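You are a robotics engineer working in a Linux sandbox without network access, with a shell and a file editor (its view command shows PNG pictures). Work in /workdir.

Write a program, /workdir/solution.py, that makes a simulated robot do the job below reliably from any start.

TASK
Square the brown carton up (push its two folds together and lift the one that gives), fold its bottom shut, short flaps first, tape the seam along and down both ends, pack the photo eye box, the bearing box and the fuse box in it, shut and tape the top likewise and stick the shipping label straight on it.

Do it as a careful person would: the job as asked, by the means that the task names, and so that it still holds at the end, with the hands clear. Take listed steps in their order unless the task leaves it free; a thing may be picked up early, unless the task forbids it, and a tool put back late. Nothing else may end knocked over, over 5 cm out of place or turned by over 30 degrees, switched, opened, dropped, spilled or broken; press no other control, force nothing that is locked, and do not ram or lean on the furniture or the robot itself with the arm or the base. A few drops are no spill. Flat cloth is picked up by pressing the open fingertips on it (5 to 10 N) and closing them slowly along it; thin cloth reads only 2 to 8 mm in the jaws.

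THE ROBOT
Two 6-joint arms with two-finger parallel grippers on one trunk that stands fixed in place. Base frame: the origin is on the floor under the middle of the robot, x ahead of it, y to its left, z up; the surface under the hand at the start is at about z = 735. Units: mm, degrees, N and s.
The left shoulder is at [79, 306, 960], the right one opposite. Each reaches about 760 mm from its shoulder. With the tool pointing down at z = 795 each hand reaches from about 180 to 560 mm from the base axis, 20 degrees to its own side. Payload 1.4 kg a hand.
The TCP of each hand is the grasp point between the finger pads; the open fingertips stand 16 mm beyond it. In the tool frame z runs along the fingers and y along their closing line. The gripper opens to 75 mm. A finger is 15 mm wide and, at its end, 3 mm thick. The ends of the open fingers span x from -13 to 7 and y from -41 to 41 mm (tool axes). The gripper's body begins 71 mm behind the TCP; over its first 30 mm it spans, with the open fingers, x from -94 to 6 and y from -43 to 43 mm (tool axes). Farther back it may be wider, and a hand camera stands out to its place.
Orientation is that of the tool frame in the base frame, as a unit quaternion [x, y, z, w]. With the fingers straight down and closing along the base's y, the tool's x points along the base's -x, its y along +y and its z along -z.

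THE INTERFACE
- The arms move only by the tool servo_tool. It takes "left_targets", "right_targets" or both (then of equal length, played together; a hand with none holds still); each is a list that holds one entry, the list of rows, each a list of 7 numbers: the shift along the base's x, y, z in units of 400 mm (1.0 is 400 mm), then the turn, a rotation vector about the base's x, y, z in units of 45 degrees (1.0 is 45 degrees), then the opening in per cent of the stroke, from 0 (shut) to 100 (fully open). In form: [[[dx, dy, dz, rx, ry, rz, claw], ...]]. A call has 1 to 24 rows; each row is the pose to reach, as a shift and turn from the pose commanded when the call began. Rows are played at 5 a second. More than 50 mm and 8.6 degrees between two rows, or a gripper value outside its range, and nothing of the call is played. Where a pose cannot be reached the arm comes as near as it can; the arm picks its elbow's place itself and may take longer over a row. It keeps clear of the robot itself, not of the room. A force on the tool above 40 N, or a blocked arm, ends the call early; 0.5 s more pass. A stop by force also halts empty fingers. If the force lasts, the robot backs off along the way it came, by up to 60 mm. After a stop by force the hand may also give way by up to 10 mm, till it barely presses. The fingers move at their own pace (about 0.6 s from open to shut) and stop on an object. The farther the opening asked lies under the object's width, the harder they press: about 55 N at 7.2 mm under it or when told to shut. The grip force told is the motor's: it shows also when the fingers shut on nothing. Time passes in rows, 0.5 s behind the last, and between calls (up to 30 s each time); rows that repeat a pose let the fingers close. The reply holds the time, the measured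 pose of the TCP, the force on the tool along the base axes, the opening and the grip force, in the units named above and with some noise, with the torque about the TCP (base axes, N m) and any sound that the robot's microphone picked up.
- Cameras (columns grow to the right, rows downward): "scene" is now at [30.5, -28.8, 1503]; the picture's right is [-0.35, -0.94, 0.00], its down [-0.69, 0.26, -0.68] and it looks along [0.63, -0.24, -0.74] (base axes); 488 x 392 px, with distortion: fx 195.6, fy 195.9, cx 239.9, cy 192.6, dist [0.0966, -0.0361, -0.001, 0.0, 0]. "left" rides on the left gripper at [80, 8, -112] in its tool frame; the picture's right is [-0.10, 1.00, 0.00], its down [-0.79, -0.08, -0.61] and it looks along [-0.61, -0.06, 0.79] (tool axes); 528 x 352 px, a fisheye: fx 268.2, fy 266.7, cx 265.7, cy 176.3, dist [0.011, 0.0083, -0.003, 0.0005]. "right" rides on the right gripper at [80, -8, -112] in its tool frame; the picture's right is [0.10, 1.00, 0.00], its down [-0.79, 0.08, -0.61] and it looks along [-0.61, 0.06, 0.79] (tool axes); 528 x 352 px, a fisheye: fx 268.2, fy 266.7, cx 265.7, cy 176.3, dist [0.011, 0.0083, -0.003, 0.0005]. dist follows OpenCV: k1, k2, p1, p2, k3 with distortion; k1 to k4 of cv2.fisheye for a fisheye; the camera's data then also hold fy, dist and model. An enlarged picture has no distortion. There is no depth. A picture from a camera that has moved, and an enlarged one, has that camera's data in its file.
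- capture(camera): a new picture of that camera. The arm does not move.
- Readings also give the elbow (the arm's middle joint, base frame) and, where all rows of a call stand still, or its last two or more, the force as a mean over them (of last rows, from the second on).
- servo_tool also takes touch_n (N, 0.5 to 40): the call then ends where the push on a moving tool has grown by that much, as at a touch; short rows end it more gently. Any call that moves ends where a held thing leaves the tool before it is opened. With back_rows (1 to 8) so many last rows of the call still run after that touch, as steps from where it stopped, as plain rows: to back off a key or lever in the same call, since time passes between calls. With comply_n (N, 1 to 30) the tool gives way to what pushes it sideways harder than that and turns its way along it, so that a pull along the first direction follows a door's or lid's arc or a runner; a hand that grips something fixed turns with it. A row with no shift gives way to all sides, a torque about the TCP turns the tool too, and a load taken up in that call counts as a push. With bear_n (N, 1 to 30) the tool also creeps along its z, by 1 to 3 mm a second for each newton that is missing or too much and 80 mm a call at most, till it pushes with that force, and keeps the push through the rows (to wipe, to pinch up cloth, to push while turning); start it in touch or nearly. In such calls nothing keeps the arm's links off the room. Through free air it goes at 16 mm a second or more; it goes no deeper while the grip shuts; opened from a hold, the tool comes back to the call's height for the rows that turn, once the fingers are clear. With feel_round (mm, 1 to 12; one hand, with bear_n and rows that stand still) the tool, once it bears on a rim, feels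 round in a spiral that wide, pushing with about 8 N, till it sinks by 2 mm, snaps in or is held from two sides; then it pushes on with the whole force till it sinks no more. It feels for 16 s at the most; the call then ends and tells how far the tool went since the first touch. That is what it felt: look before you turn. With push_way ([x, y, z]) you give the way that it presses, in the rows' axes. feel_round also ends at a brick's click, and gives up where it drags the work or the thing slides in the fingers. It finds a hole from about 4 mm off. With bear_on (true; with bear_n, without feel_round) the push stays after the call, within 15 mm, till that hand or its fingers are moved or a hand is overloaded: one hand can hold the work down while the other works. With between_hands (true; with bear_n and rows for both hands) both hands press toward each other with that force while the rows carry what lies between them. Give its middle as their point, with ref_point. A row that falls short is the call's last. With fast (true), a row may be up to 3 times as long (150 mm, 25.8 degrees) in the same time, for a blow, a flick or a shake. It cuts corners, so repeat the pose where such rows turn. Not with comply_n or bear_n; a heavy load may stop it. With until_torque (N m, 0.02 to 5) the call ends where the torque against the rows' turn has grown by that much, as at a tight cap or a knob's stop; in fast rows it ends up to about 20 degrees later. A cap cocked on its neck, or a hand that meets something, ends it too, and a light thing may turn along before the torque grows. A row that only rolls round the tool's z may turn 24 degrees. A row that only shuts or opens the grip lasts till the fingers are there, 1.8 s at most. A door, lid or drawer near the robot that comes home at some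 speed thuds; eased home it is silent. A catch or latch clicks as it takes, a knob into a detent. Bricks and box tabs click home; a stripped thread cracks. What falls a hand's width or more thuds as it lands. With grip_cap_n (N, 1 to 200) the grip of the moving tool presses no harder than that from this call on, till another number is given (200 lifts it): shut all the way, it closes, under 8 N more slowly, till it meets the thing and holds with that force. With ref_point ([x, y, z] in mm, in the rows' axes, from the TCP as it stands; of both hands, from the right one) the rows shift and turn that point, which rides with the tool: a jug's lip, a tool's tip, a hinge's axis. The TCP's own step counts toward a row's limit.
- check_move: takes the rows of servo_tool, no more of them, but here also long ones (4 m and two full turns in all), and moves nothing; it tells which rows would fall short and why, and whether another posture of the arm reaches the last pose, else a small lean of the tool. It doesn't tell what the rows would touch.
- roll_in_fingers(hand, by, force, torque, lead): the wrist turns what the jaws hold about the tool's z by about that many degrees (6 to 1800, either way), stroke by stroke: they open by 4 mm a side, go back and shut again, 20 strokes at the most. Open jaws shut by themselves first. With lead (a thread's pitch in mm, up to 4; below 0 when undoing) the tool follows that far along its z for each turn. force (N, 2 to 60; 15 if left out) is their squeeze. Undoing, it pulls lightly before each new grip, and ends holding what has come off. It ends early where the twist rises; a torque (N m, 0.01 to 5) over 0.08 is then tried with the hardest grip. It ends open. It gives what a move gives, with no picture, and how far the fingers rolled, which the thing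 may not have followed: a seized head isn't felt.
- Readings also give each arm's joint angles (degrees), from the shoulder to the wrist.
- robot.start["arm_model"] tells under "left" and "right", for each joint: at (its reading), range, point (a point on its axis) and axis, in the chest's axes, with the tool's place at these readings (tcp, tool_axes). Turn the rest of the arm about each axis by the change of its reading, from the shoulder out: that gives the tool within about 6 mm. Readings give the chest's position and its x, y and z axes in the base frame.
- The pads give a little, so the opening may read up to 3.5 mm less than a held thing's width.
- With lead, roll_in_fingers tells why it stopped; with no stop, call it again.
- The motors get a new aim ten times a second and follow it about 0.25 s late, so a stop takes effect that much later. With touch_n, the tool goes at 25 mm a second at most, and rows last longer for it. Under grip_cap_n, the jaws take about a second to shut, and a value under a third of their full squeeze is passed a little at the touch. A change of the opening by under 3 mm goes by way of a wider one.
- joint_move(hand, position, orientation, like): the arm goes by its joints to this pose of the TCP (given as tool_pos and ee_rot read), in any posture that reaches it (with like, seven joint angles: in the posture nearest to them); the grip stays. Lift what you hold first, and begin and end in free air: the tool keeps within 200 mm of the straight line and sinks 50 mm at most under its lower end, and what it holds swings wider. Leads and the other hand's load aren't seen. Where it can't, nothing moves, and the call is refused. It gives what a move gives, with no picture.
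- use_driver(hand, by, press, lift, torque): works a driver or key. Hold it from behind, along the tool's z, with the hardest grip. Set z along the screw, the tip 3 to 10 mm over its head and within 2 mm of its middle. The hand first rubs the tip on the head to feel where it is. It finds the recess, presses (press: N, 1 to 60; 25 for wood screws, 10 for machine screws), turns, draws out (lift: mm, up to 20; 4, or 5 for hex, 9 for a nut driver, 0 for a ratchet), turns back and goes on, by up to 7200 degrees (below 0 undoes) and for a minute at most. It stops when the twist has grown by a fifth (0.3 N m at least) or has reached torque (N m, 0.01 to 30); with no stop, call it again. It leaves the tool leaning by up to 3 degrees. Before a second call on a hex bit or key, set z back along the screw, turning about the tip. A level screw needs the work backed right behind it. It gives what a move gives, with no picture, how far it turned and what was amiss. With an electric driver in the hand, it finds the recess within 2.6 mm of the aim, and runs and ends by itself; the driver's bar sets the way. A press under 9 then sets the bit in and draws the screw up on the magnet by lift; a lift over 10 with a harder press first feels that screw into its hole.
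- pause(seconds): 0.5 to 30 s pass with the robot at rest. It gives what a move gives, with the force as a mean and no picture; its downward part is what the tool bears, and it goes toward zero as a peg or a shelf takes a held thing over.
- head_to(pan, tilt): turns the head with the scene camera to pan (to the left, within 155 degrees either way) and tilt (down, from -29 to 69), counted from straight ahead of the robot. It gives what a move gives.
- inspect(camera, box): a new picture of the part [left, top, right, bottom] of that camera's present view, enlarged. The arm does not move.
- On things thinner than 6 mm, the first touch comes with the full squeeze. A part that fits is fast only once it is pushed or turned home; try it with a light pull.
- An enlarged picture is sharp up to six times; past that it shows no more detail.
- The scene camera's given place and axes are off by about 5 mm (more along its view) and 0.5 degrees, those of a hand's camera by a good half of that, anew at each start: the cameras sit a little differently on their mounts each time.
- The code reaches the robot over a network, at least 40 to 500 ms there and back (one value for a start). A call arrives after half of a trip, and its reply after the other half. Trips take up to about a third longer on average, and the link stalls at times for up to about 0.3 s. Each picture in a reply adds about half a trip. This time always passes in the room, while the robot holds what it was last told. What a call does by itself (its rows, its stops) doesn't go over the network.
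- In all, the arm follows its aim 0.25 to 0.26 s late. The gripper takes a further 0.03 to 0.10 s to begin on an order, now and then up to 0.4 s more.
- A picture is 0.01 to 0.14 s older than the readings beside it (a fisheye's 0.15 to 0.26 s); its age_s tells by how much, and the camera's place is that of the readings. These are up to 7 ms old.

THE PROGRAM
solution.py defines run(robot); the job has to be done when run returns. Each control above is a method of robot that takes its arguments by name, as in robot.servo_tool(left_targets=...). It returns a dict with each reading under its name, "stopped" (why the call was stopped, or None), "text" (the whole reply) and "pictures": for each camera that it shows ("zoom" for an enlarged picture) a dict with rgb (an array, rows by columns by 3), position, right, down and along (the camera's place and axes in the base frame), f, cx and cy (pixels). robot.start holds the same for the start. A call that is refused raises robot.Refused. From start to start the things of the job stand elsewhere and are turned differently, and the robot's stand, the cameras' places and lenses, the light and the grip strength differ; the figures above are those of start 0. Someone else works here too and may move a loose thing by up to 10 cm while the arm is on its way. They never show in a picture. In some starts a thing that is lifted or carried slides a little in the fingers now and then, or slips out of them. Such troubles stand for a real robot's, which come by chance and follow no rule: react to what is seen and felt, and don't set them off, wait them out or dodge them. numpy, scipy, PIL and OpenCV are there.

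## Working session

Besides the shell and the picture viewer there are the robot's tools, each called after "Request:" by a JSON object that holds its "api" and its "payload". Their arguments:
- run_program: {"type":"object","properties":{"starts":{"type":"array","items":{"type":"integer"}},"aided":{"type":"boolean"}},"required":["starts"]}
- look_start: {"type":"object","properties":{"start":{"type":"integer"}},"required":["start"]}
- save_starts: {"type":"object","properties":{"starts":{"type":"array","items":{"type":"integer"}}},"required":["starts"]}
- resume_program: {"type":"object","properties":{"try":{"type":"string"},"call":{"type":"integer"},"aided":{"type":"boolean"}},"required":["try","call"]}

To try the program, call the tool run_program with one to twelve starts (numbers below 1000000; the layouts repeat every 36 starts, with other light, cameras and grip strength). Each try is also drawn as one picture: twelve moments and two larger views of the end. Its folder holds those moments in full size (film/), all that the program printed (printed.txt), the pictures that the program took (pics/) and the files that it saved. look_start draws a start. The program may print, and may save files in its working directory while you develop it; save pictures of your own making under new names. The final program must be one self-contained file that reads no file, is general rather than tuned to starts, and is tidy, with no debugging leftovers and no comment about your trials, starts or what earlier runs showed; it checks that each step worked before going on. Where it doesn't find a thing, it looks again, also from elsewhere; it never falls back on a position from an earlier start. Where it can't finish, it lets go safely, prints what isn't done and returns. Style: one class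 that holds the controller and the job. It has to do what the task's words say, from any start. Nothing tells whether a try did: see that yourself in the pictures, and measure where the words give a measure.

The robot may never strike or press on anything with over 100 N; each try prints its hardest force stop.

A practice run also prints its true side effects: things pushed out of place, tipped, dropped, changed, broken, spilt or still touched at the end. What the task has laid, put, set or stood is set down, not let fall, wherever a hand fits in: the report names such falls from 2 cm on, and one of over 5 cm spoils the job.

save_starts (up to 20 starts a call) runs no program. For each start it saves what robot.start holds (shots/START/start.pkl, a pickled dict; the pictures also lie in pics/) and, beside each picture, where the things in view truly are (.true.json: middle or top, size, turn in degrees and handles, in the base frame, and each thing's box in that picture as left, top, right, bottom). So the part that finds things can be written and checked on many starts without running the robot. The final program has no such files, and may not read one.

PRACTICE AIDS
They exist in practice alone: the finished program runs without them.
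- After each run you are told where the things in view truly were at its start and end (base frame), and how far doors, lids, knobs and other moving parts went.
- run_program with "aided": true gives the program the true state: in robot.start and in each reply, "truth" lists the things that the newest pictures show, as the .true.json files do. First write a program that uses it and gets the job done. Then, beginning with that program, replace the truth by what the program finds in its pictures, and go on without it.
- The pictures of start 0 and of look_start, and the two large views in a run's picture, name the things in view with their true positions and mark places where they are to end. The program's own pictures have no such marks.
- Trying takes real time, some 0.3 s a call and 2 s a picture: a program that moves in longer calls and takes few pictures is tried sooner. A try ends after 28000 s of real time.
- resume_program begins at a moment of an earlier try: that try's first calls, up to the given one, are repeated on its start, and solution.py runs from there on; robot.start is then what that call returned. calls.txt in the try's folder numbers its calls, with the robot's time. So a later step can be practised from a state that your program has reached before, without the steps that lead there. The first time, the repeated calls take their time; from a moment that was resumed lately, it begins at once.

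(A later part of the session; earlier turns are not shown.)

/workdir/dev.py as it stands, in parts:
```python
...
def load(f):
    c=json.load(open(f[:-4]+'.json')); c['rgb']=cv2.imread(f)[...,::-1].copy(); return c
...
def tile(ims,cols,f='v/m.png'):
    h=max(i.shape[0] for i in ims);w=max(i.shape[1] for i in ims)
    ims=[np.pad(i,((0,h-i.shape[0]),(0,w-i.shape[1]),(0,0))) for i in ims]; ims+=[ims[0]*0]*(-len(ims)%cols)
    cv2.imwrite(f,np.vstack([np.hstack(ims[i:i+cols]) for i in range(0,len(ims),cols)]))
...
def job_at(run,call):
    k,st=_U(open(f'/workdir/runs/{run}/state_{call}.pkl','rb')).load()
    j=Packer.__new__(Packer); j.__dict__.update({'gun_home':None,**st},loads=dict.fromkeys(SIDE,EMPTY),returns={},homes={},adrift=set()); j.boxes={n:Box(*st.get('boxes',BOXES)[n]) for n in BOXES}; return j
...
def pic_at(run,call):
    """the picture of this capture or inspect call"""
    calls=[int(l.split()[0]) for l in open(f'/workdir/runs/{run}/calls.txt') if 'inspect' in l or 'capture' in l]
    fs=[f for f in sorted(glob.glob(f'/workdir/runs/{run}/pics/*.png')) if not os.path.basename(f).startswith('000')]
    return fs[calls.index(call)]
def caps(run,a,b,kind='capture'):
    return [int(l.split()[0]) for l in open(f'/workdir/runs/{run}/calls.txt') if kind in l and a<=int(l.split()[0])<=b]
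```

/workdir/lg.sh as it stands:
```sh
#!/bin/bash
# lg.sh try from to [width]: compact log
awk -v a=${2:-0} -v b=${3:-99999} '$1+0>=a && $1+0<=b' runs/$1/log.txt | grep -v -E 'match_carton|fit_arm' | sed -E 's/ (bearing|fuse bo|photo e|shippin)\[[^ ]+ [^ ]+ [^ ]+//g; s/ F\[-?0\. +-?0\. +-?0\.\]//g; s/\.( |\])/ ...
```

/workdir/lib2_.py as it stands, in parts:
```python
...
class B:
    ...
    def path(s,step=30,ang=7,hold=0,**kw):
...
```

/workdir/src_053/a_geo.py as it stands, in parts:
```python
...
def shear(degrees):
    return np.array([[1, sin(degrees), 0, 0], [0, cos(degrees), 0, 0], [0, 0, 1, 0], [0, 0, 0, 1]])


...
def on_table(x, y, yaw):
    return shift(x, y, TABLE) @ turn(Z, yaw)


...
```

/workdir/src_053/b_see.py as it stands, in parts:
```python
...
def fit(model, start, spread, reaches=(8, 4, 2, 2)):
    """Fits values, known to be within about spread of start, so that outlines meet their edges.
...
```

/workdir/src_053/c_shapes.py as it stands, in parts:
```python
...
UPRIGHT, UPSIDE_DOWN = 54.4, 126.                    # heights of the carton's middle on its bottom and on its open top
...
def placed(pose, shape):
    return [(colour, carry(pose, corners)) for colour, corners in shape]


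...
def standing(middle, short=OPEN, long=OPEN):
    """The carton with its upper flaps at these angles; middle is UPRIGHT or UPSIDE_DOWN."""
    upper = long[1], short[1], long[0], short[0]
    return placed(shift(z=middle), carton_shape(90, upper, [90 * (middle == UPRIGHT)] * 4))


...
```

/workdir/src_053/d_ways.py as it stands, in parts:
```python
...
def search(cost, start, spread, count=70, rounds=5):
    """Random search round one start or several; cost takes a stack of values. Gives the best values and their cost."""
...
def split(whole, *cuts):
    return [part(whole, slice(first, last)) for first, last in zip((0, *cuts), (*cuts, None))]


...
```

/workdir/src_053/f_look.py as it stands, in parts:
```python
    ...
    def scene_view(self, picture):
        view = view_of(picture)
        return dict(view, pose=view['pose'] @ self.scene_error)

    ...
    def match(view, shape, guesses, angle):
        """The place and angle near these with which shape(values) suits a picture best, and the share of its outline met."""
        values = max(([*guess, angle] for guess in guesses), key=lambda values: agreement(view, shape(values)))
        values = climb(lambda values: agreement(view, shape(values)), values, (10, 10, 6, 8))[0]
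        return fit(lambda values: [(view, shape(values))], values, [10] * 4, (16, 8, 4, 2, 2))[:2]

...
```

View /workdir/v/m.png

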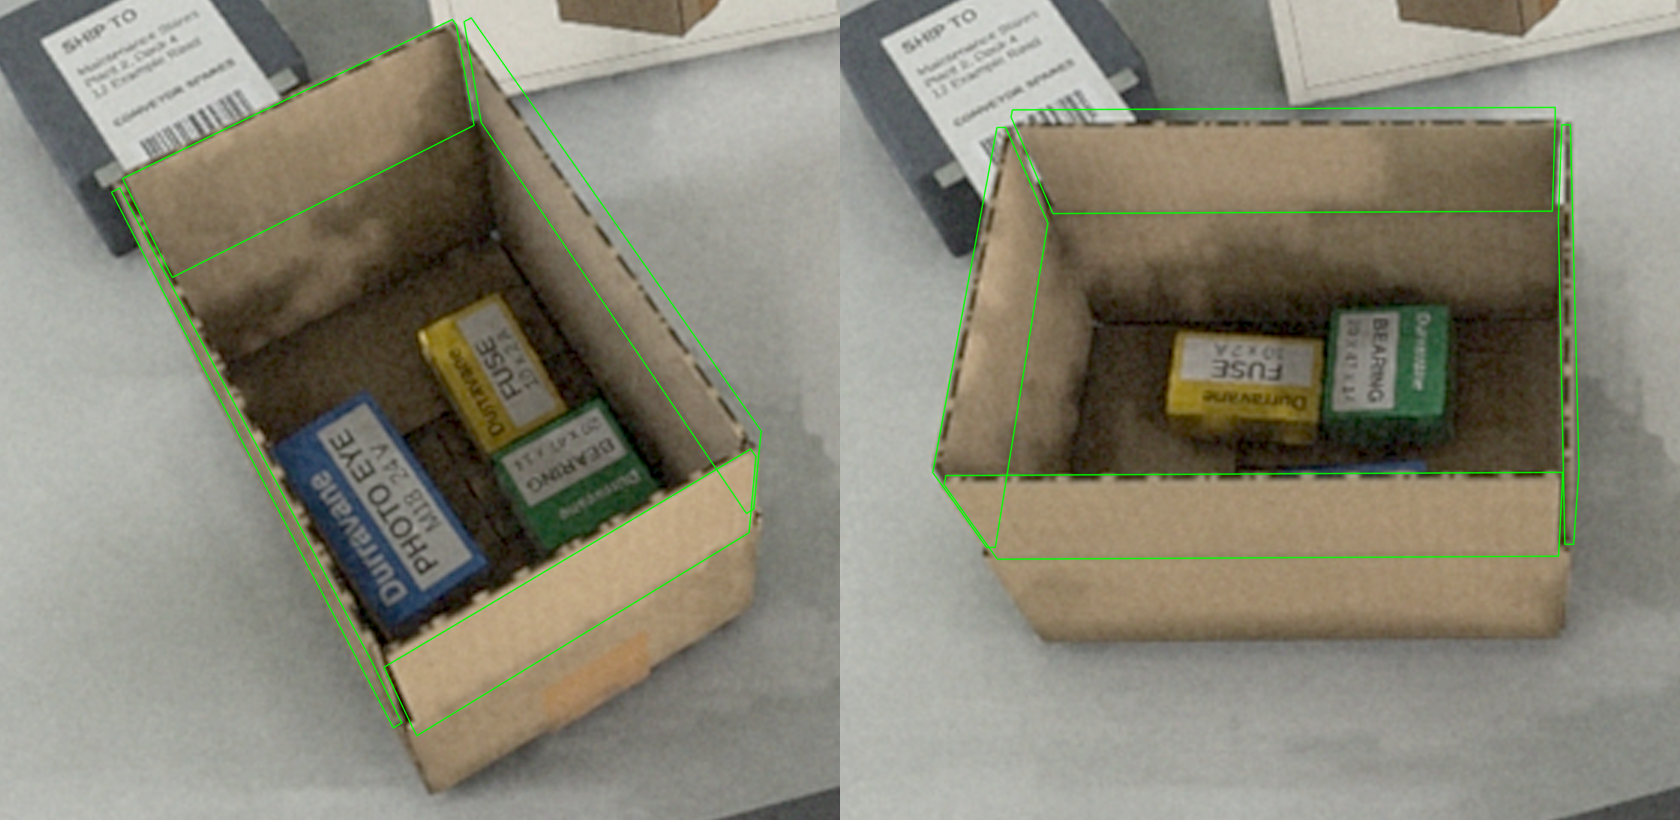

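```bash
cd /workdir && sed -n 58,186p src/b_see.py; for d in runs/05[123]_start*; do echo -n "$(basename $d) "; grep -oE '\b[fb][tb]f=-?[0-9]+' $d/log.txt | awk -F= '($2>2&&$2<20)||$2<-3{printf "%s ", $0}' | cut -c1-150; echo; done | grep =
```

```text
def outline(view, corners, spacing=4):
    """Points round the outline of a convex part, as weights of its corners."""
    rays = corners - origin(view['pose'])
    ahead = rays.mean(0)
    across = np.cross(ahead, view['pose'][:3, 1])
    flat = rays @ np.column_stack([across * length(ahead), np.cross(ahead, across)]) / (rays @ ahead)[:, None]
    ring = cv2.convexHull(flat.astype(np.float32), returnPoints=False)[:, 0]
    pixels, eye, weights = project(view, corners), np.eye(len(corners)), []
    for a, b in zip(ring, np.roll(ring, -1)):
        steps = 1 + int(min(length(pixels[a] - pixels[b]), 600) / spacing)
        weights.append(eye[a] + np.outer(np.arange(steps) / steps, eye[b] - eye[a]))
    return np.concatenate(weights)


def paint(view, shape):
    """The pixels that a shape covers."""
    mask = np.zeros(view['light'].shape, np.uint8)
    for _, corners in shape:
        if view.get('model') == 'fisheye':
            ring = project(view, outline(view, corners, 15) @ corners)
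        else:
            ring = cv2.convexHull(project(view, corners).astype(np.float32))
        cv2.fillPoly(mask, [np.round(ring * 16).astype(np.int32)], 1, shift=4)
    return mask


def agreement(view, shape):
    """Pixels of the right colour under a shape, less a share for those of a wrong one."""
    total = 0
    for colour in {colour for colour, _ in shape}:
        mask = paint(view, [part for part in shape if part[0] == colour])
        total += (cv2.mean(tint(view, colour), mask)[0] - .35) * cv2.countNonZero(mask)
    return total


def climb(score, start, steps, halvings=3):
    """Pattern search for the values with the best score."""
    best, top = np.array(start, float), score(start)
    for moves in (np.diag(steps)[np.nonzero(steps)] / 2 ** k for k in range(halvings + 1)):
        for _ in range(12):
            before = top
            for move in (*moves, *-moves):
                trial = score(best + move)
                if trial > top:
                    best, top = best + move, trial
            if top == before:
                break
    return best, top


def find_edges(view, shape, reach):
    """Looks across a shape's outline for its colours' edges, up to reach pixels off.

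    Gives a function that tells how far another view and shape miss them, and how many were sought.
    """
    mask, found, sought = paint(view, shape).astype(np.float32), [], 0
    offsets = np.arange(-reach - 2.5, reach + 2.6, .5)
    for colour, corners in shape:
        weights = outline(view, corners)
        ends = project(view, weights @ corners)
        along = np.roll(ends, -1, 0) - ends
        normals = along[:, ::-1] * [1, -1] / (length(along)[:, None] + 1e-9)
        weights = (weights + np.roll(weights, -1, 0)) / 2
        pixels = project(view, weights @ corners)
        free = (sample(mask, pixels + 2.5 * normals, 1.) < .2) & (length(along) > 1.5)
        weights, pixels, normals = weights[free], pixels[free], normals[free]
        profile = sample(tint(view, colour), pixels[:, None] + offsets[:, None] * normals[:, None], np.nan)
        sums = np.lib.stride_tricks.sliding_window_view(profile, 4, axis=1).mean(-1)
        drop = np.nan_to_num(sums[:, :-5] - sums[:, 5:])
        at = 1 + (drop * (1 - .25 * abs(offsets[4:-4]) / reach))[:, 1:-1].argmax(1)
        before, peak, after = (drop[np.arange(len(at)), at + k] for k in (-1, 0, 1))
        off = offsets[at + 4] - BLEED + np.clip((after - before) / (4 * (2 * peak - before - after) + 1e-9), -.5, .5)
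        good = peak > .25
        found.append((weights[good], (pixels + off[:, None] * normals)[good], normals[good]))
        sought += len(good)
    targets, normals = (np.concatenate([entry[k] for entry in found]) for k in (1, 2))

    def misses(view, shape):
        points = np.concatenate([entry[0] @ corners for entry, (_, corners) in zip(found, shape)])
        return ((project(view, points) - targets) * normals).sum(1)
    return misses, sought


def fit(model, start, spread, reaches=(8, 4, 2, 2)):
    """Fits values, known to be within about spread of start, so that outlines meet their edges.

    model(values) gives pairs of a view and a shape. The result is the values, the share of the
    outlines that was met, and the information matrix.
    """
    start, spread = np.array(start, float), np.array(spread, float)
    values = start
    for reach in reaches:
        edges = [find_edges(view, shape, reach) for view, shape in model(values)]
        now, *beside = (np.concatenate([misses(*pair) for (misses, _), pair in zip(edges, model(values + step))])
                        for step in np.vstack([0 * spread, np.eye(len(spread)) * .01]))
        slopes, missed = (np.array(beside) - now) / .01, now
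        for scale in np.geomspace(reach, max(.4, reach / 6), 5):
            weighted = slopes / (1 + (missed / scale) ** 2) / max(1, reach / 4) ** 2
            information = weighted @ slopes.T
            step = np.linalg.solve(information + np.diag(spread ** -2), (start - values) / spread ** 2 - weighted @ now)
            missed = now + step @ slopes
        values = values + step
    return values, (abs(missed) < 1.3).sum() / max(sum(sought for _, sought in edges), 20), information


def from_above(view, image, height, xs, ys):
    """An image of a view, laid out on a level plane; rows go with xs and columns with ys."""
    return sample(image, project(view, np.stack(np.broadcast_arrays(xs[:, None], ys, height), -1)), np.nan)


def face(view, shape, reach=70):
    """The view turned so that the colours of a shape fall on those in the picture."""
    score = 0
    for colour in {colour for colour, _ in shape} & set(HUES):
        mask = paint(view, [part for part in shape if part[0] == colour]).astype(np.float32)
        seen = np.pad(tint(view, colour) - .3, reach)
        score = score + cv2.matchTemplate(seen, mask, cv2.TM_CCORR) / np.sqrt(mask.sum() + 200)
    down, right = np.degrees((np.array(np.unravel_index(score.argmax(), score.shape)) - reach) / view['f'])
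    return dict(view, pose=view['pose'] @ nudge([0, 0, 0, down, -right, 0]))


def locate(view, shape):
    """The pose of a hand's camera from a shape whose place is known, the share met and the information."""
    view = face(view, shape)
    values, share, information = fit(lambda six: [(dict(view, pose=view['pose'] @ nudge(six)), shape)], np.zeros(6),
                                     (15, 15, 15, 3, 3, 3), (20, 12, 8, 4, 2, 2))
    return view['pose'] @ nudge(values), share, information


051_start104 ftf=-5 
051_start11 ftf=3 
051_start3 ftf=3 
051_start34 ftf=3 
051_start73 ftf=-6 
051_start84 ftf=3 
051_start88 ftf=-5 
052_start118 ftf=-4 
052_start128 btf=-6 
052_start129 ftf=3 
052_start130 ftf=-4 
052_start132 ftf=-4 
053_start28 ftf=-4 
053_start33 ftf=-4 
053_start34 ftf=3 
053_start73 ftf=-6 
053_start80 btf=-5 
```

```bash
cd /workdir && cat > q2.py <<'E'
from dev import *
import re
def leans(run):
    out=[]
    st=sorted(int(re.findall(r'\d+',os.path.basename(f))[0]) for f in glob.glob(f'runs/{run}/state_*.pkl'))
    step=0
    for l in open(f'runs/{run}/log.txt'):
        m=re.search(r'==== (\d+)',l)
        if m: step=int(m[1])
        m=re.match(r'\s*(\d+).*measure: (\d) \[(.*?)\]',l)
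        if m and (step in (9,10,11,12) or step==5):
            call=int(m[1]); pl=np.array(m[3].split(),float)
            j=job_at(run,max(s for s in st if s<=call))
            try: view=j.scene_view(load(pic_at(run,call)))
            except ValueError: continue
            mid=UPRIGHT if step>5 else UPSIDE_DOWN
            v,share,_=fit(lambda v:[(view,placed(on_table(*v[:3])@shear(v[3]),standing(mid,v[4:6],v[6:8])))],[*pl,0,0,0,0,0],[10,10,10,5,5,5,5,5],(8,4,2,2))
            tr=' '.join(re.findall(r'\b[fb][tb]f=-?\d+',l))
            out.append((step,call,v[6:8],v[4:6],share,tr))
    return out
if __name__=='__main__':
    for run in sys.argv[1:]:
        print(run)
        for r in leans(run): print('  ',r[0],r[1],r[2],r[3],f'{r[4]:.2f}',r[5])
E
python q2.py 053_start80 053_start73 053_start28 051_start80
```

```text
053_start80
   5 143 [-1.5  3.3] [ 0.4 -0.9] 0.80 
   5 159 [-4.4  3. ] [6.8 2.5] 0.57 
   9 277 [0.7 4.7] [ 1.  -0.6] 0.95 btf=1
   10 296 [0.6 4.8] [ 1.2 -0.3] 0.89 btf=1
   11 313 [0.5 4.9] [ 0.7 -0.2] 0.94 btf=1
   12 330 [4.8 0.8] [-0.2  0.6] 0.95 btf=1
   12 340 [5.2 0.7] [1.4 1.1] 0.88 
   12 351 [5.2 1.1] [2.4 1. ] 0.91 
   12 362 [ 4.9 -0.2] [2.4 1. ] 0.87 
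   12 373 [ 5.1 -0.9] [2.7 0.7] 0.97 
   12 382 [ 5.4 -0.1] [2.4 1.2] 0.90 
   12 393 [ 5.3 -0.8] [2.7 1.1] 0.85 
053_start73
   5 145 [-1.3  4.8] [ 0.3 -0.1] 0.93 
   5 159 [-3.9  1.5] [ 9.3 11.9] 0.75 
   9 251 [-0.3  1.1] [ 2.8 -0.3] 0.93 btf=1
   9 255 [-0.5  1.1] [ 2.8 -0.3] 0.94 btf=1
   9 279 [-0.5  1.1] [ 2.9 -0.2] 0.93 btf=1
   10 299 [-0.5  1.1] [ 2.9 -0.3] 0.92 btf=1
   11 317 [-0.6  1.1] [ 2.7 -0.3] 0.94 btf=1
   12 334 [ 1.1 -0.8] [-0.2  2.8] 0.91 btf=1
   12 342 [ 0.8 -2.4] [0.8 1.5] 0.90 btf=1 ftf=-2
   12 356 [0.6 0.5] [8.4 6. ] 0.75 btf=1 ftf=-1
053_start28
   5 148 [-1.7  4.8] [ 0.1 -0.3] 0.80 fbf=0
   5 161 [-3.8  2.8] [7.  9.5] 0.68 fbf=0
   9 251 [0.3 0.6] [2.6 0.6] 0.91 btf=1
   9 263 [2.  0.3] [2.8 0. ] 0.91 btf=1
   9 264 [1.6 0.3] [2.7 0. ] 0.89 btf=1
   10 283 [ 2.  -0.2] [ 2.7 -0. ] 0.85 btf=0
   11 302 [ 1.8 -0.1] [ 0.9 -0.1] 0.93 btf=0 ftf=0
   11 314 [ 2.3 -0.1] [ 0.8 -0.2] 0.91 btf=0 ftf=0
   12 338 [-1.1  2.8] [-0.5 -0.5] 0.89 btf=0
   12 348 [-0.6  1.2] [0.5 5.1] 0.94 
   12 359 [-0.7  1.2] [0.2 4.9] 0.80 
051_start80
   5 169 [-1.5  4. ] [ 0.3 -0.6] 0.84 
   5 183 [-2.8  5.5] [4.8 8.7] 0.60 
   9 274 [0.8 0.6] [ 1.2 -0.8] 0.85 btf=1
   9 278 [1.4 0.5] [ 1.1 -0.6] 0.85 btf=1
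   10 302 [ 1.5 -1.5] [ 0.1 -0.5] 0.84 btf=-1
   11 323 [ 1.3 -1.4] [-0.3 -0.8] 0.83 btf=-1
   12 341 [-1.4  1.4] [-0.9 -0.2] 0.83 btf=-1
   12 351 [-1.7 -1.1] [ 1.1 -1.3] 0.88 btf=-1
   12 365 [-1.7  1.1] [8.6 6. ] 0.80 btf=-1
```

```bash
cd /workdir && ./lg.sh 053_start29 178 300 175 | grep -v -E '^ *[0-9]+ [0-9]+ [0-9]+ (l|r) .*\| ' | head -70; tail -3 runs/053_start29/log.txt | cut -c1-400; cat runs/053_start29/printed.txt | cut -c1-200
```

```text
 180 395 35 r [355 -145 953] e[0 0 2] w30
 181 398 35 r [355 -145 953] e[-0 -0 2] w3
 182 401 35 r [422 -165 953] e[6 1 3] F[1 -0 0] w3
 183 402 35 r [422 -165 953] e[-1 1 1] w30
 184 403 35 r [422 -165 1013] e[-1 0 1] w30
 186 407 35 measure: 0 [422.2 -87.3 6.4] brown c[419, -159, 861]y6t90 lbf=95 lw=87
 192 440 38 l [378 -97 915] e[-4 11 5] F[0 0 -15] w41
 193 442 38 r [431 -164 994] e[-3 2 -4] w0
 193 442 38 gun grip [-37.3 -18 -16.9] tilt 21 cost 0.1
 195 448 39 r [489 -624 847] e[1 -0 4] w52
 197 449 39 confirm: [-0.2 -2.4 -0 ]
 198 451 39 r [488 -625 747] e[1 -1 6] w52
 199 452 39 r [488 -625 747] e[1 -0 6] w52
 200 453 39 r [487 -625 742] e[2 -1 9] w52
 201 454 39 r [486 -624 739] e[1 1 5] w52
 201 454 39 trim: [-2.2 0.8 -8.5] left [-1.4 1.4 -3.5]
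 202 456 39 r [486 -624 739] e[1 0 5] w22
 204 459 39 r [488 -625 847] e[-1 0 -5] w22
 207 468 39 heard thud
 207 468 39 r [547 -56 1035] e[-4 1 34] w0
 209 470 39 gun_seat: False [-7.3 0 -8.1 0 -16 0 ]
 210 470 39 STOP servo_tool stopped in row 1 (right hand): the held thing left the tool; the commanded pose is now the [51, 35, 0, 70, 49, 96, 5] [7, 50, 0, 48, 61, 18, 93]
 212 472 39 let_go RuntimeError: stopped in row 1 (right hand): the held thing left the tool; the commanded pose is now the measured one
 213 474 39 l [381 -96 995] e[-2 1 2] w54
 214 475 39 r [543 -55 1068] e[-0 0 0] w12
 217 487 39 ==== 6 fold the long flaps and tape the seam of the bottom
 218 487 39 measure: 3 [429 -97.5 4.9] brown c[424, -170, 861]y5t90 fbf=53 ftf=2 lbf=95 lw=87
 241 508 41 let_go RuntimeError: not found: tape gun
 242 510 41 l [120 555 1027] e[0 1 -0] w66
 243 511 41 r [84 -552 1018] e[-1 -1 -0] w24
 245 516 41 ==== 6 fold the long flaps and tape the seam of the bottom
 246 516 42 measure: 3 [431 -95.2 5 ] brown c[424, -170, 861]y5t90 fbf=53 ftf=2 lbf=95 lw=87
 269 537 43 let_go RuntimeError: not found: tape gun
 270 539 43 l [120 552 1027] e[-0 -1 -1] w75
 271 540 43 r [87 -553 1022] e[1 -0 0] w36
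 273 545 44 ==== 6 fold the long flaps and tape the seam of the bottom
 274 545 44 measure: 3 [431 -95 5] brown c[424, -170, 861]y5t90 fbf=53 ftf=2 lbf=95 lw=87
 297 566 46 let_go RuntimeError: not found: tape gun
 298 568 46 l [122 553 1027] e[1 -1 -1] w75
 299 569 46 r [84 -551 1025] e[-1 -1 2] w48
 353  626   51 follow: r [  87. -553. 1022.] e[ 2.  0. -0.] F[0. 0. 0.] w72
 357  631   51 final bearing[428, 259, 750]y152t0 brown c[424, -170, 861]y5t90 fbf=53 ftf=2 fuse bo[383, 87, 748]y-5t0 lbf=95 lw=87 photo e[355, 198, 754]y-31t0 shippin[493, 109, 810]y-73t0[]
 359  636   51 end
Stopped: not found: tape gun. Not done: fold the long flaps and tape the seam of the bottom; lay it on end; set it upright; pack the photo eye box; pack the bearing box; pack the fuse box; fold the sh
```

```bash
cd /workdir && sed -n 203,212p runs/053_start29/calls.txt | cut -c1-260; ls runs/053_start29/film; cat > q1.py <<'E'
from dev import *
run='053_start29'
cs=caps(run,218,241,'capture')+caps(run,218,241,'inspect'); cs.sort(); print(cs)
fs=sorted(glob.glob(f'runs/{run}/film/*.png'))
ims=[cv2.imread(pic_at(run,c)) for c in cs if c>218][:4]+[cv2.imread(f) for f in fs[-4:-2]]
print(fs[-4:-2])
ims=[cv2.resize(i,(560,450)) for i in ims]
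tile(ims,3)
E
python q1.py
```

```text
203 456.2 s capture
204 459.2 s servo_tool
205 464.6 s servo_tool
206 466.8 s servo_tool
207 468.5 s servo_tool
208 469.6 s pause
209 469.6 s capture
210 470.5 s servo_tool
211 471.3 s joint_move
212 472.0 s joint_move
00_0s.png
01_32s.png
02_71s.png
03_121s.png
04_174s.png
05_266s.png
06_392s.png
07_495s.png
08_553s.png
09_582s.png
10_611s.png
11_636s.png
[218, 222, 223, 224, 225, 227, 228, 229, 230, 232, 233, 234, 235, 238, 239, 241]
['runs/053_start29/film/08_553s.png', 'runs/053_start29/film/09_582s.png']
```

View /workdir/v/m.png

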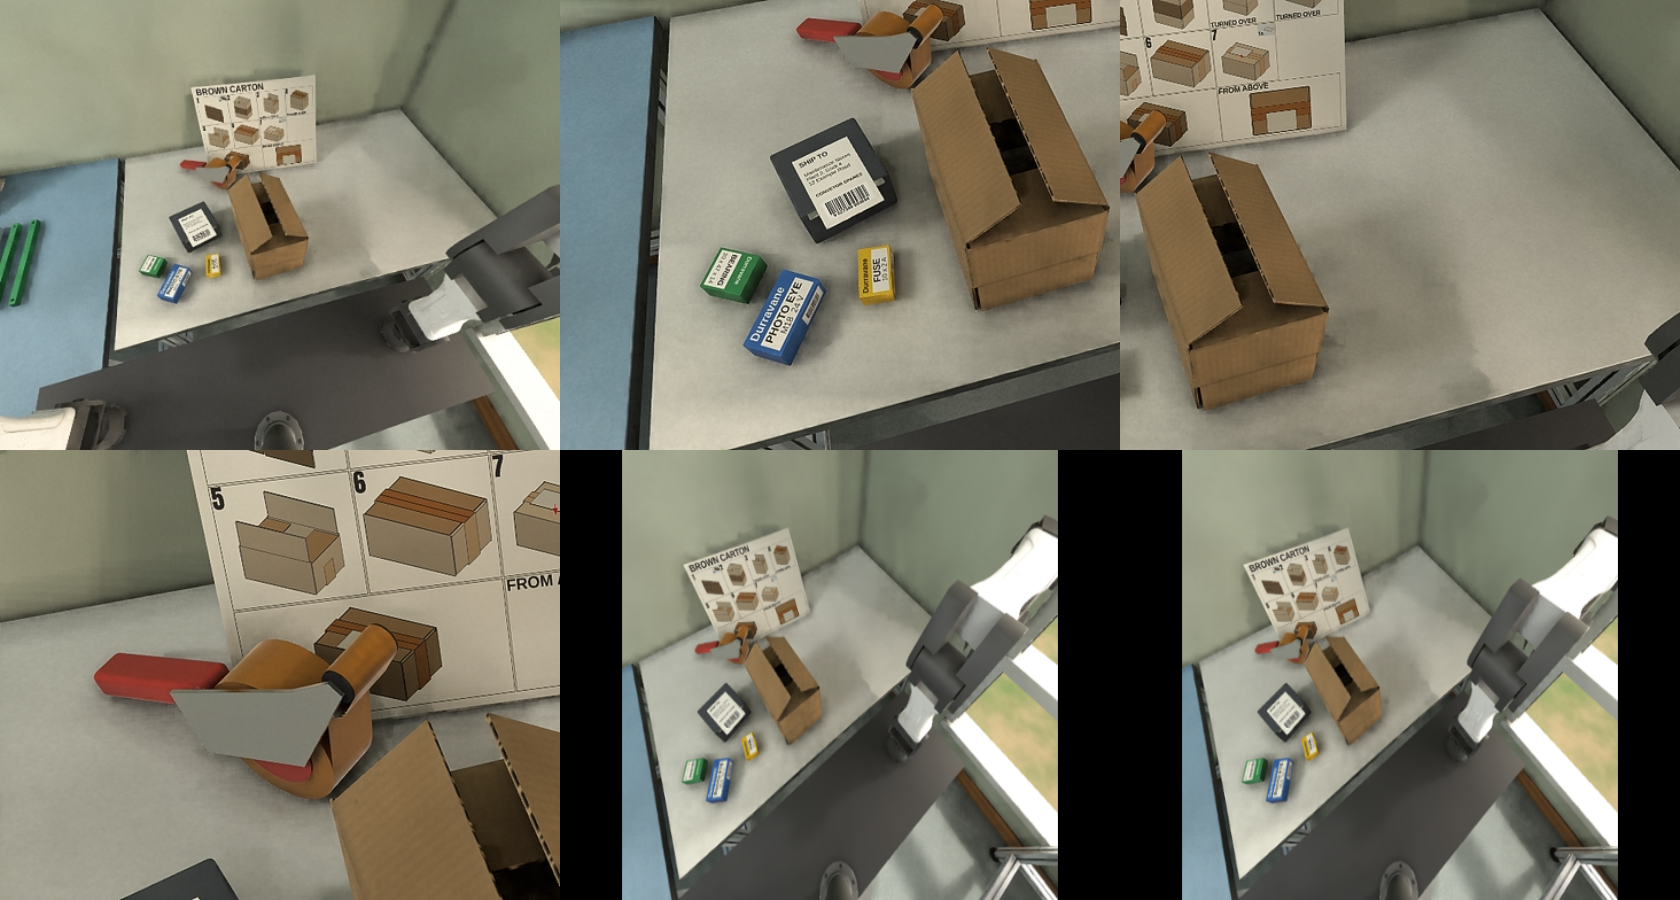

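```bash
cd /workdir && for d in runs/04[56]_start* runs/05[123]_start*; do grep -E 'thud|slipped$|gun_seat: False|slides in' $d/log.txt | cut -c1-110 | sed "s/^/$(basename $d) /"; done | head -40; echo; for d in runs/05[123]_start*; do echo -n "$(basename $d) "; grep gun_seat $d/log.txt | sed -E 's/.*gun_seat: (True|False) \[ *([^ ]+) +[^ ]+ +([^ ]+) +[^ ]+ +([^ ]+).*/\4/' | tr '\n' ' '; echo; done | awk '{m=0; for(i=2;i<=NF;i++) if($i<-3||$i>3) m=1; if(m) print}'; grep leaflet runs/053_start29/log.txt | head -2 | cut -c1-200
```

```text
045_start19  176  490   60 let_go RuntimeError: the tape gun slipped
046_start26  255  660   41 let_go RuntimeError: the tape gun slides in the fingers
046_start26  338  872   46 let_go RuntimeError: the tape gun slides in the fingers
046_start27  268  708   70 let_go RuntimeError: the tape gun slipped
046_start27  374  971   79 let_go RuntimeError: the tape gun slides in the fingers
046_start27  468 1215   89 let_go RuntimeError: the tape gun slides in the fingers
051_start104  317  754   48 heard thud
053_start29  207  468   39 heard thud
053_start29  209  470   39 gun_seat: False [ -7.3   0.   -8.1   0.  -16.    0. ]

051_start104 -3. -7. 0. 0. 
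051_start11 -7. -7. 0. -2. 
051_start3 0. 0. -5. -5. 0. 0. 
051_start34 0. 0. -5. -5. 0. -1. 
051_start43 -0. -2. -7. -7. 
051_start80 -0. -4. -2. -3. 
052_start128 -7. -10. 0. 0. 
052_start129 -1. -1. 0. -6. 
052_start130 0. 0. -2. -5. 
052_start133 -1. -1. -3. -7. 
053_start129 -6. -6. -5. -5. -0. -0. -3. -3. 0. -7. 0. -4. 
053_start29 -16. 
053_start34 0. -4. -0. -6. 
053_start80 -6. -6. 
      leaflet [ 836. -186.    8.] true None
```

```bash
cd /workdir && ./lg.sh 053_start129 160 265 200 | uniq -f2 | cut -c1-210 | head -90
```

```text
 161 398 39 refind: tape gun [386.9 -470.2 2.1] true ([397.0, -477.0, 764.0], 1.0, 0)
 161 398 39 gun grip [-37.3 -18 -16.9] tilt 21 cost 0.0
 161 398 42 haul [325.6 -20.1 -86.4] -> [431 -111.9 0.4]
 161 398 42 drag left carton [325.6 -20.1 -86.4] -> [431 -111.9 0.4]
 163 409 42 l [399 40 953] e[1 0 -1] w30
 164 412 42 l [399 40 953] e[0 1 0] w3
 165 418 42 l [375 -36 953] e[-3 -7 1] F[-0 -1 0] w3
 166 419 42 l [375 -36 953] e[-1 -1 1] w30
 167 421 42 l [375 -36 1013] e[-1 0 1] w30
 169 426 42 measure: 0 [424.5 -122 -0.8] brown c[428, -204, 861]y-1t90 lbf=100 lw=87 rbf=100
 171 437 45 l [426 -34 967] e[0 -0 3] w0 | r [423 -210 967] e[-0 -0 -1] w0
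 173 444 45 l [425 -100 917] e[1 2 -2] F[-0 -0 -7] w0 | r [424 -144 917] e[-0 -3 -4] F[0 0 -7] w0
 176 461 45 l [379 -126 915] e[-3 11 5] F[0 0 -15] w41
 177 464 45 r [423 -200 994] e[-1 1 -1] w0
 177 464 45 gun grip [-37.3 -18 -16.9] tilt 21 cost 0.0
 179 468 45 r [350 -490 847] e[1 1 2] w52
 181 470 45 confirm: [0.4 -2.2 -0.5]
 182 473 45 r [350 -490 747] e[1 -0 2] w52
 183 475 45 r [350 -490 747] e[1 -0 2] w22
 185 478 45 r [350 -490 847] e[-1 1 -3] w22
 188 489 45 r [552 -107 1035] e[-1 0 5] w22
 190 490 45 gun_seat: True [-1.3 0 0.8 0 -6 0 ]
 190 490 45 plan right cost 11.1 option 0
 191 492 45 r [553 -109 1033] e[0 -1 -3] w22
 191 492 45 trim: [0 0 0] left [-2.4 1.8 -3 ]
 192 495 45 heard rip
 192 495 45 r [536 -109 1082] e[1 -1 2] F[-6 0 0] w22 | l [379 -126 915] e[-1 11 4] F[5 -0 -15] w41
 193 495 45 roll: roller [122 -0 168] e[2 -1 2] turn [-0 -0 -0] Bw=92 bbf=90 brown c[428, -207, 861]y0t90 btf=-2 fbf=90 ftf=2 lbf=96 lw=88 rbf=94 GUN [([569.0, -132.0, 1055.0], -2.0, 90)] FL []
 194 499 45 heard rip
 194 499 45 r [492 -108 1106] e[-1 0 -3] F[-0 0 -1] w22 | l [379 -126 915] e[-3 8 5] F[0 -0 -15] w41
 194 499 45 roll: roller [97 -0 194] e[-6 1 -4] turn [0 2 -0] 
 195 502 45 heard rip, rip
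 195 502 45 r [453 -107 1106] e[3 -1 -3] F[-0 0 -9] w22 | l [379 -126 915] e[-3 8 4] F[0 -0 -15] w41
 195 502 45 roll: roller [58 -0 194] e[3 -1 -3] turn [-0 -0 -0] 
 196 503 45 REACH left hand out of reach, approached as far as the arm can: row 3 (row 3: the arm would meet the other arm; short by 6.0 mm and 1.0 degrees) right_tool_pos: [459.4, -130.7, 1112.4] rig
 197 503 45 REFUSED joint_move it found no way there; nothing moved
 199 510 45 l [425 -65 915] e[-11 1 -4] F[0 0 -14] w0
 200 516 45 heard rip, snap
 201 519 45 r [187 -104 1060] e[-1 1 3] w22 | l [425 -65 915] e[-11 -1 -2] F[0 0 -14] w0
 201 519 45 roll: roller [-131 -0 181] e[-2 3 2] turn [1 0 1] 
 202 521 45 heard rip
 202 521 45 r [190 -104 1031] e[-11 4 22] F[5 -0 -0] w22 | l [425 -65 915] e[-16 -5 -1] F[-4 0 -14] w0
 203 521 45 roll: roller [-125 -0 154] e[-2 19 29] turn [3 -3 4] Bw=92 bbf=90 brown c[417, -193, 861]y-5t90 btf=2 fbf=90 lbf=96 lw=88 rbf=94 rw=88 GUN [([223.0, -118.0, 1045.0], 6.0, 93)] FL []
 204 524 45 r [190 -104 1002] e[-21 7 41] F[5 -0 -1] w22 | l [425 -65 915] e[-16 -5 -1] F[-4 0 -14] w0
 204 524 45 roll: roller [-125 -0 125] e[-1 36 59] turn [5 -8 8] 
 205 525 45 r [211 -104 1016] e[-19 8 43] F[2 -0 -1] w22 | l [425 -65 915] e[-16 -6 -1] F[-2 0 -14] w0
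 205 525 45 roll: roller [-125 -0 125] e[9 39 63] turn [6 -11 8] 
 206 527 45 r [225 -104 1023] e[-17 7 48] F[2 -0 -1] w22 | l [425 -65 915] e[-16 -6 -1] F[-2 0 -14] w0
 206 527 46 roll: roller [-125 -0 125] e[9 41 63] turn [8 -10 8] 
 207 528 46 r [239 -104 1029] e[-16 7 52] F[2 -0 -1] w22 | l [425 -65 915] e[-16 -6 -1] F[-2 0 -14] w0
 207 528 46 roll: roller [-125 -0 125] e[10 43 64] turn [9 -9 8] 
 208 530 46 r [251 -104 1033] e[-16 8 55] F[3 -0 -1] w22 | l [425 -65 915] e[-16 -6 -1] F[-3 0 -14] w0
 208 530 46 roll: roller [-125 -0 125] e[10 45 66] turn [10 -9 7] 
 209 531 46 r [270 -105 1043] e[-13 8 54] F[3 -0 -1] w22 | l [425 -65 915] e[-16 -6 -1] F[-3 0 -14] w0
 209 531 46 roll: roller [-125 -0 131] e[11 45 60] turn [11 -8 6] 
 210 535 46 r [189 -104 1094] e[-2 1 1] w22 | l [426 -12 985] e[-24 23 -51] w0
 214 548 46 heard snap
 216 553 46 r [351 -490 849] e[-2 1 0] w22
 218 554 46 gun_seat: True [-1.3 0 0.8 0 -6 0 ]
 220 558 46 r [353 -490 849] e[-1 -0 -1] w22
 221 559 46 trim: [0 0 0] left [-0.5 0.5 -2 ]
 222 562 46 r [353 -490 749] e[-3 0 1] F[0 0 -2] w22
 223 564 46 r [353 -490 749] e[-1 -1 1] w52
 224 566 46 r [353 -490 849] e[-2 1 -3] w52
 226 568 46 measure: 0 [419.7 -111.1 -4.8] brown c[417, -192, 861]y-5t90 fbf=90 ftf=2 lbf=95 lw=88 rbf=94
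 226 568 46 let_go RuntimeError: the seam is not taped in one piece
 227 571 46 l [311 494 1048] e[-1 -1 -0] w12
 228 573 46 r [285 -503 1042] e[-0 1 -1] w64
 230 577 46 ==== 6 fold the long flaps and tape the seam of the bottom
 231 577 46 measure: 4 [419.7 -111 -4.6] brown c[417, -192, 861]y-5t90 fbf=90 ftf=2 lbf=95 lw=88 rbf=94
 233 580 47 refind: tape gun [384.8 -469.6 2.2] true ([395.0, -476.0, 764.0], 2.0, 0)
 233 580 47 gun grip [-37.3 -18 -16.9] tilt 21 cost 0.0
 233 580 51 haul [419.7 -111 -4.6] -> [430.9 -116.5 0.6]
 233 580 52 squeeze half 78 [419.7 -111 -4.6] -> [430.9 -116.5 0.6]
 236 597 52 l [428 -15 861] e[-1 1 -1] w48 | r [412 -207 861] e[1 -1 1] w48
 237 600 52 l [426 -32 861] e[-1 2 1] F[-1 -7 0] w48 | r [413 -190 861] e[-0 -1 -1] F[1 7 0] w48
 238 603 52 l [430 -37 861] e[1 2 -0] F[0 -7 0] w48 | r [432 -196 861] e[2 -1 -1] F[-0 7 0] w48
 239 607 52 l [430 12 931] e[-0 -1 -3] w48 | r [432 -245 931] e[-1 1 -4] w48
 242 616 52 measure: 0 [432.9 -116.7 0.2] brown c[438, -199, 861]y0t90 fbf=90 lbf=95 lw=88
 244 629 56 l [433 -60 915] e[1 -1 3] F[0 0 -14] w0
 244 629 56 gun grip [-37.3 -18 -16.9] tilt 21 cost 0.0
 246 633 56 r [348 -489 847] e[-1 -0 1] w52
 248 634 56 confirm: [0.5 -0.9 -0.4]
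 249 637 56 r [348 -489 747] e[0 -0 1] w52
 250 640 56 r [348 -489 747] e[0 -1 1] w22
 252 643 56 r [348 -489 847] e[-2 1 -2] w22
 255 655 56 r [561 -99 1035] e[-1 1 3] w22
 257 656 57 gun_seat: True [-1 0 0.9 0 -5 0 ]
 257 656 57 plan right cost 12.7 option 0
 258 658 57 r [561 -100 1034] e[1 -0 -2] w22
```

```bash
cd /workdir && grep -m1 REACH runs/053_start129/log.txt; ./lg.sh 053_start129 258 310 200 | uniq -f2 | cut -c1-200 | grep -v -E 'gun grip|refind|confirm' | head -40; echo; ./lg.sh 053_start34 236 246 420 | head -14; grep -c REACH runs/05[123]_start*/log.txt | grep -v ':0'
```

```text
 196  503   45 REACH  left hand out of reach, approached as far as the arm can: row 3 (row 3: the arm would meet the other arm; short by 6.0 mm and 1.0 degrees) right_tool_pos: [459.4, -130.7, 1112.4] right_ee_rot: [0.55, 0.639, 0.466, -0.267] right_ft_force: [2.3, 0.0, 4.1] right[52, 42, 0, 60, 50, 92, 4] [0, 18, 0, 85, 54, 27, 95]
 258 658 57 r [561 -100 1034] e[1 -0 -2] w22
 258 658 57 trim: [0 0 0] left [-0.7 1.7 -2.3]
 259 661 57 r [544 -100 1083] e[-8 0 -1] F[-6 -0 0] w22 | l [433 -60 915] e[37 6 3] F[5 0 -14] w0
 260 661 57 roll: roller [122 -0 168] e[-26 2 -2] turn [0 6 -1] Bw=92 bbf=90 brown c[404, -194, 861]y-3t90 fbf=90 lbf=95 lw=88 rbf=93 rw=88 GUN [([567.0, -121.0, 1044.0], 5.0, 91)] FL []
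 260 661 57 let_go RuntimeError: the left hand has slipped off the carton
 261 665 57 heard rip
 261 665 57 l [470 -54 979] e[-1 -1 -5] w12
 262 667 57 r [526 -96 1078] e[-0 -0 3] w22
 265 680 57 heard snap
 267 686 57 r [349 -489 848] e[-3 2 -2] w22
 269 688 57 gun_seat: True [-1 0 0.9 0 -5 0 ]
 271 691 57 r [350 -489 848] e[-1 1 -2] w22
 272 692 57 trim: [0 0 0] left [-1.3 -0.6 -4.1]
 273 696 57 r [350 -489 748] e[-2 0 2] F[0 0 -2] w22
 274 697 57 r [350 -489 748] e[-0 -1 2] w52
 275 699 57 r [350 -489 848] e[-1 1 -3] w52
 276 702 57 ==== 6 fold the long flaps and tape the seam of the bottom
 277 702 57 measure: 4 [368.7 -103 -6.3] brown c[364, -184, 861]y-6t90 fbf=90 lbf=95 lw=88 rbf=93
 279 705 61 haul [368.7 -103 -6.3] -> [430.9 -116.5 0.6]
 279 705 61 squeeze half 78 [368.7 -103 -6.3] -> [430.9 -116.5 0.6]
 282 719 61 l [379 -7 861] e[1 -0 3] w48 | r [358 -199 861] e[0 -0 1] w48
 283 722 61 l [377 -24 861] e[-1 3 -0] F[-1 -7 0] w48 | r [360 -182 861] e[1 -2 1] F[1 7 0] w48
 284 726 61 l [430 -37 861] e[0 2 0] F[0 -7 0] w48 | r [432 -196 861] e[3 -3 -1] F[-0 7 0] w48
 285 729 61 l [430 12 931] e[-1 0 -3] w48 | r [432 -245 931] e[-2 1 -4] w48
 288 736 62 measure: 0 [432.6 -116.7 0.6] brown c[438, -199, 861]y1t90 fbf=90 lbf=95 lw=88
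 290 750 65 l [432 -60 915] e[1 -1 3] F[0 0 -14] w0
 292 753 65 r [352 -487 847] e[-1 -0 1] w52
 295 758 65 r [352 -488 747] e[1 -1 2] w52
 296 760 65 r [352 -488 747] e[1 -1 1] w22
 298 763 65 r [352 -488 847] e[-1 1 -2] w22
 301 775 65 r [560 -98 1035] e[-1 0 6] w22
 303 776 65 gun_seat: True [0 0 -0 0 -0 0]
 304 778 65 r [560 -100 1035] e[-2 1 6] w22
 305 780 65 r [561 -102 1029] e[-1 2 5] w22
 305 780 65 trim: [0.3 -2.3 -5.6] left [-0.2 1.1 -1 ]
 306 783 65 heard rip
 306 783 65 r [544 -102 1078] e[-6 1 -2] F[-6 -0 0] w22 | l [432 -60 915] e[37 7 4] F[5 0 -14] w0
 307 783 65 roll: roller [123 -2 162] e[-23 2 -3] turn [0 5 -0] Bw=93 bbf=90 brown c[407, -195, 861]y-3t90 fbf=90 lbf=95 lw=87 rbf=93 rw=87 GUN [([568.0, -123.0, 1042.0], 5.0, 91)] FL []
 307 783 65 let_go RuntimeError: the left hand has slipped off the carton
 308 787 65 l [469 -53 979] e[-0 -0 -5] w12

 236 581 50 roll: roller [122 -0 168] e[1 -1 1] turn [-0 -0 -0] Bw=92 bbf=90 brown c[456, -200, 861]y-5t90 btf=-2 fbf=90 ftf=3 lbf=94 lw=88 rbf=94 GUN [([603.0, -135.0, 1053.0], -5.0, 90)] FL []
 237 584 50 r [532 -113 1105] e[-1 0 -2] F[-0 0 -1] w22 | l [418 -120 915] e[-2 5 5] F[0 -0 -15] w41
 237 584 50 roll: roller [97 -0 194] e[-6 2 -3] turn [1 2 -0] 
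 238 587 50 heard rip, rip
 238 587 50 r [493 -109 1105] e[3 -2 -3] F[-0 0 -9] w22 | l [418 -120 915] e[-2 6 5] F[0 -0 -15] w41
 238 587 50 roll: roller [58 -0 194] e[5 -2 -3] turn [-0 -0 -0] 
 239 588 50 REACH left hand out of reach, approached as far as the arm can: row 3 (row 3: the arm would meet the other arm; short by 12.0 mm and 2.0 degrees) right_tool_pos: [487.9, -133.7, 1124.0] right_ee_rot: [0.567, 0.637, 0.479, -0.208] right_ft_force: [2.7, -0.8, 4.0] ri[49, 47, 0, 52, 52, 88, -8] [0, 18, 0, 82, 48, 32, 102]
 241 590 50 REACH left hand out of reach, approached as far as the arm can: row 1 (row 1: the arm would meet the other arm; short by 3.0 mm and 1.0 degrees) right_tool_pos: [487.7, -133.6, 1124.1] right_ee_rot: [0.567, 0.637, 0.479, -0.209] right_ft_force: [2.4, -1.6, 5.5] rig[48, 47, 0, 52, 52, 88, -8] [0, 18, 0, 82, 48, 32, 102]
 243 592 50 REACH left hand out of reach, approached as far as the arm can: row 2 (row 2: the arm would meet the other arm; short by 13.0 mm and 2.0 degrees) right_tool_pos: [487.6, -133.5, 1124.1] right_ee_rot: [0.567, 0.637, 0.479, -0.209] right_ft_force: [1.9, 0.4, 3.9] rig[48, 46, 0, 52, 52, 88, -8] [0, 18, 0, 82, 48, 32, 102]
 245 594 50 REACH left hand out of reach, approached as far as the arm can: row 2 (row 2: the arm would meet the other arm; short by 12.0 mm and 2.0 degrees) right_tool_pos: [487.5, -133.4, 1124.1] right_ee_rot: [0.567, 0.637, 0.479, -0.209] right_ft_force: [2.5, -1.3, 4.1] ri[48, 46, 0, 52, 52, 87, -8] [0, 18, 0, 82, 48, 32, 102]
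runs/051_start80/log.txt:1
runs/052_start125/log.txt:5
runs/052_start129/log.txt:11
runs/053_start129/log.txt:1
runs/053_start28/log.txt:25
runs/053_start34/log.txt:162
```

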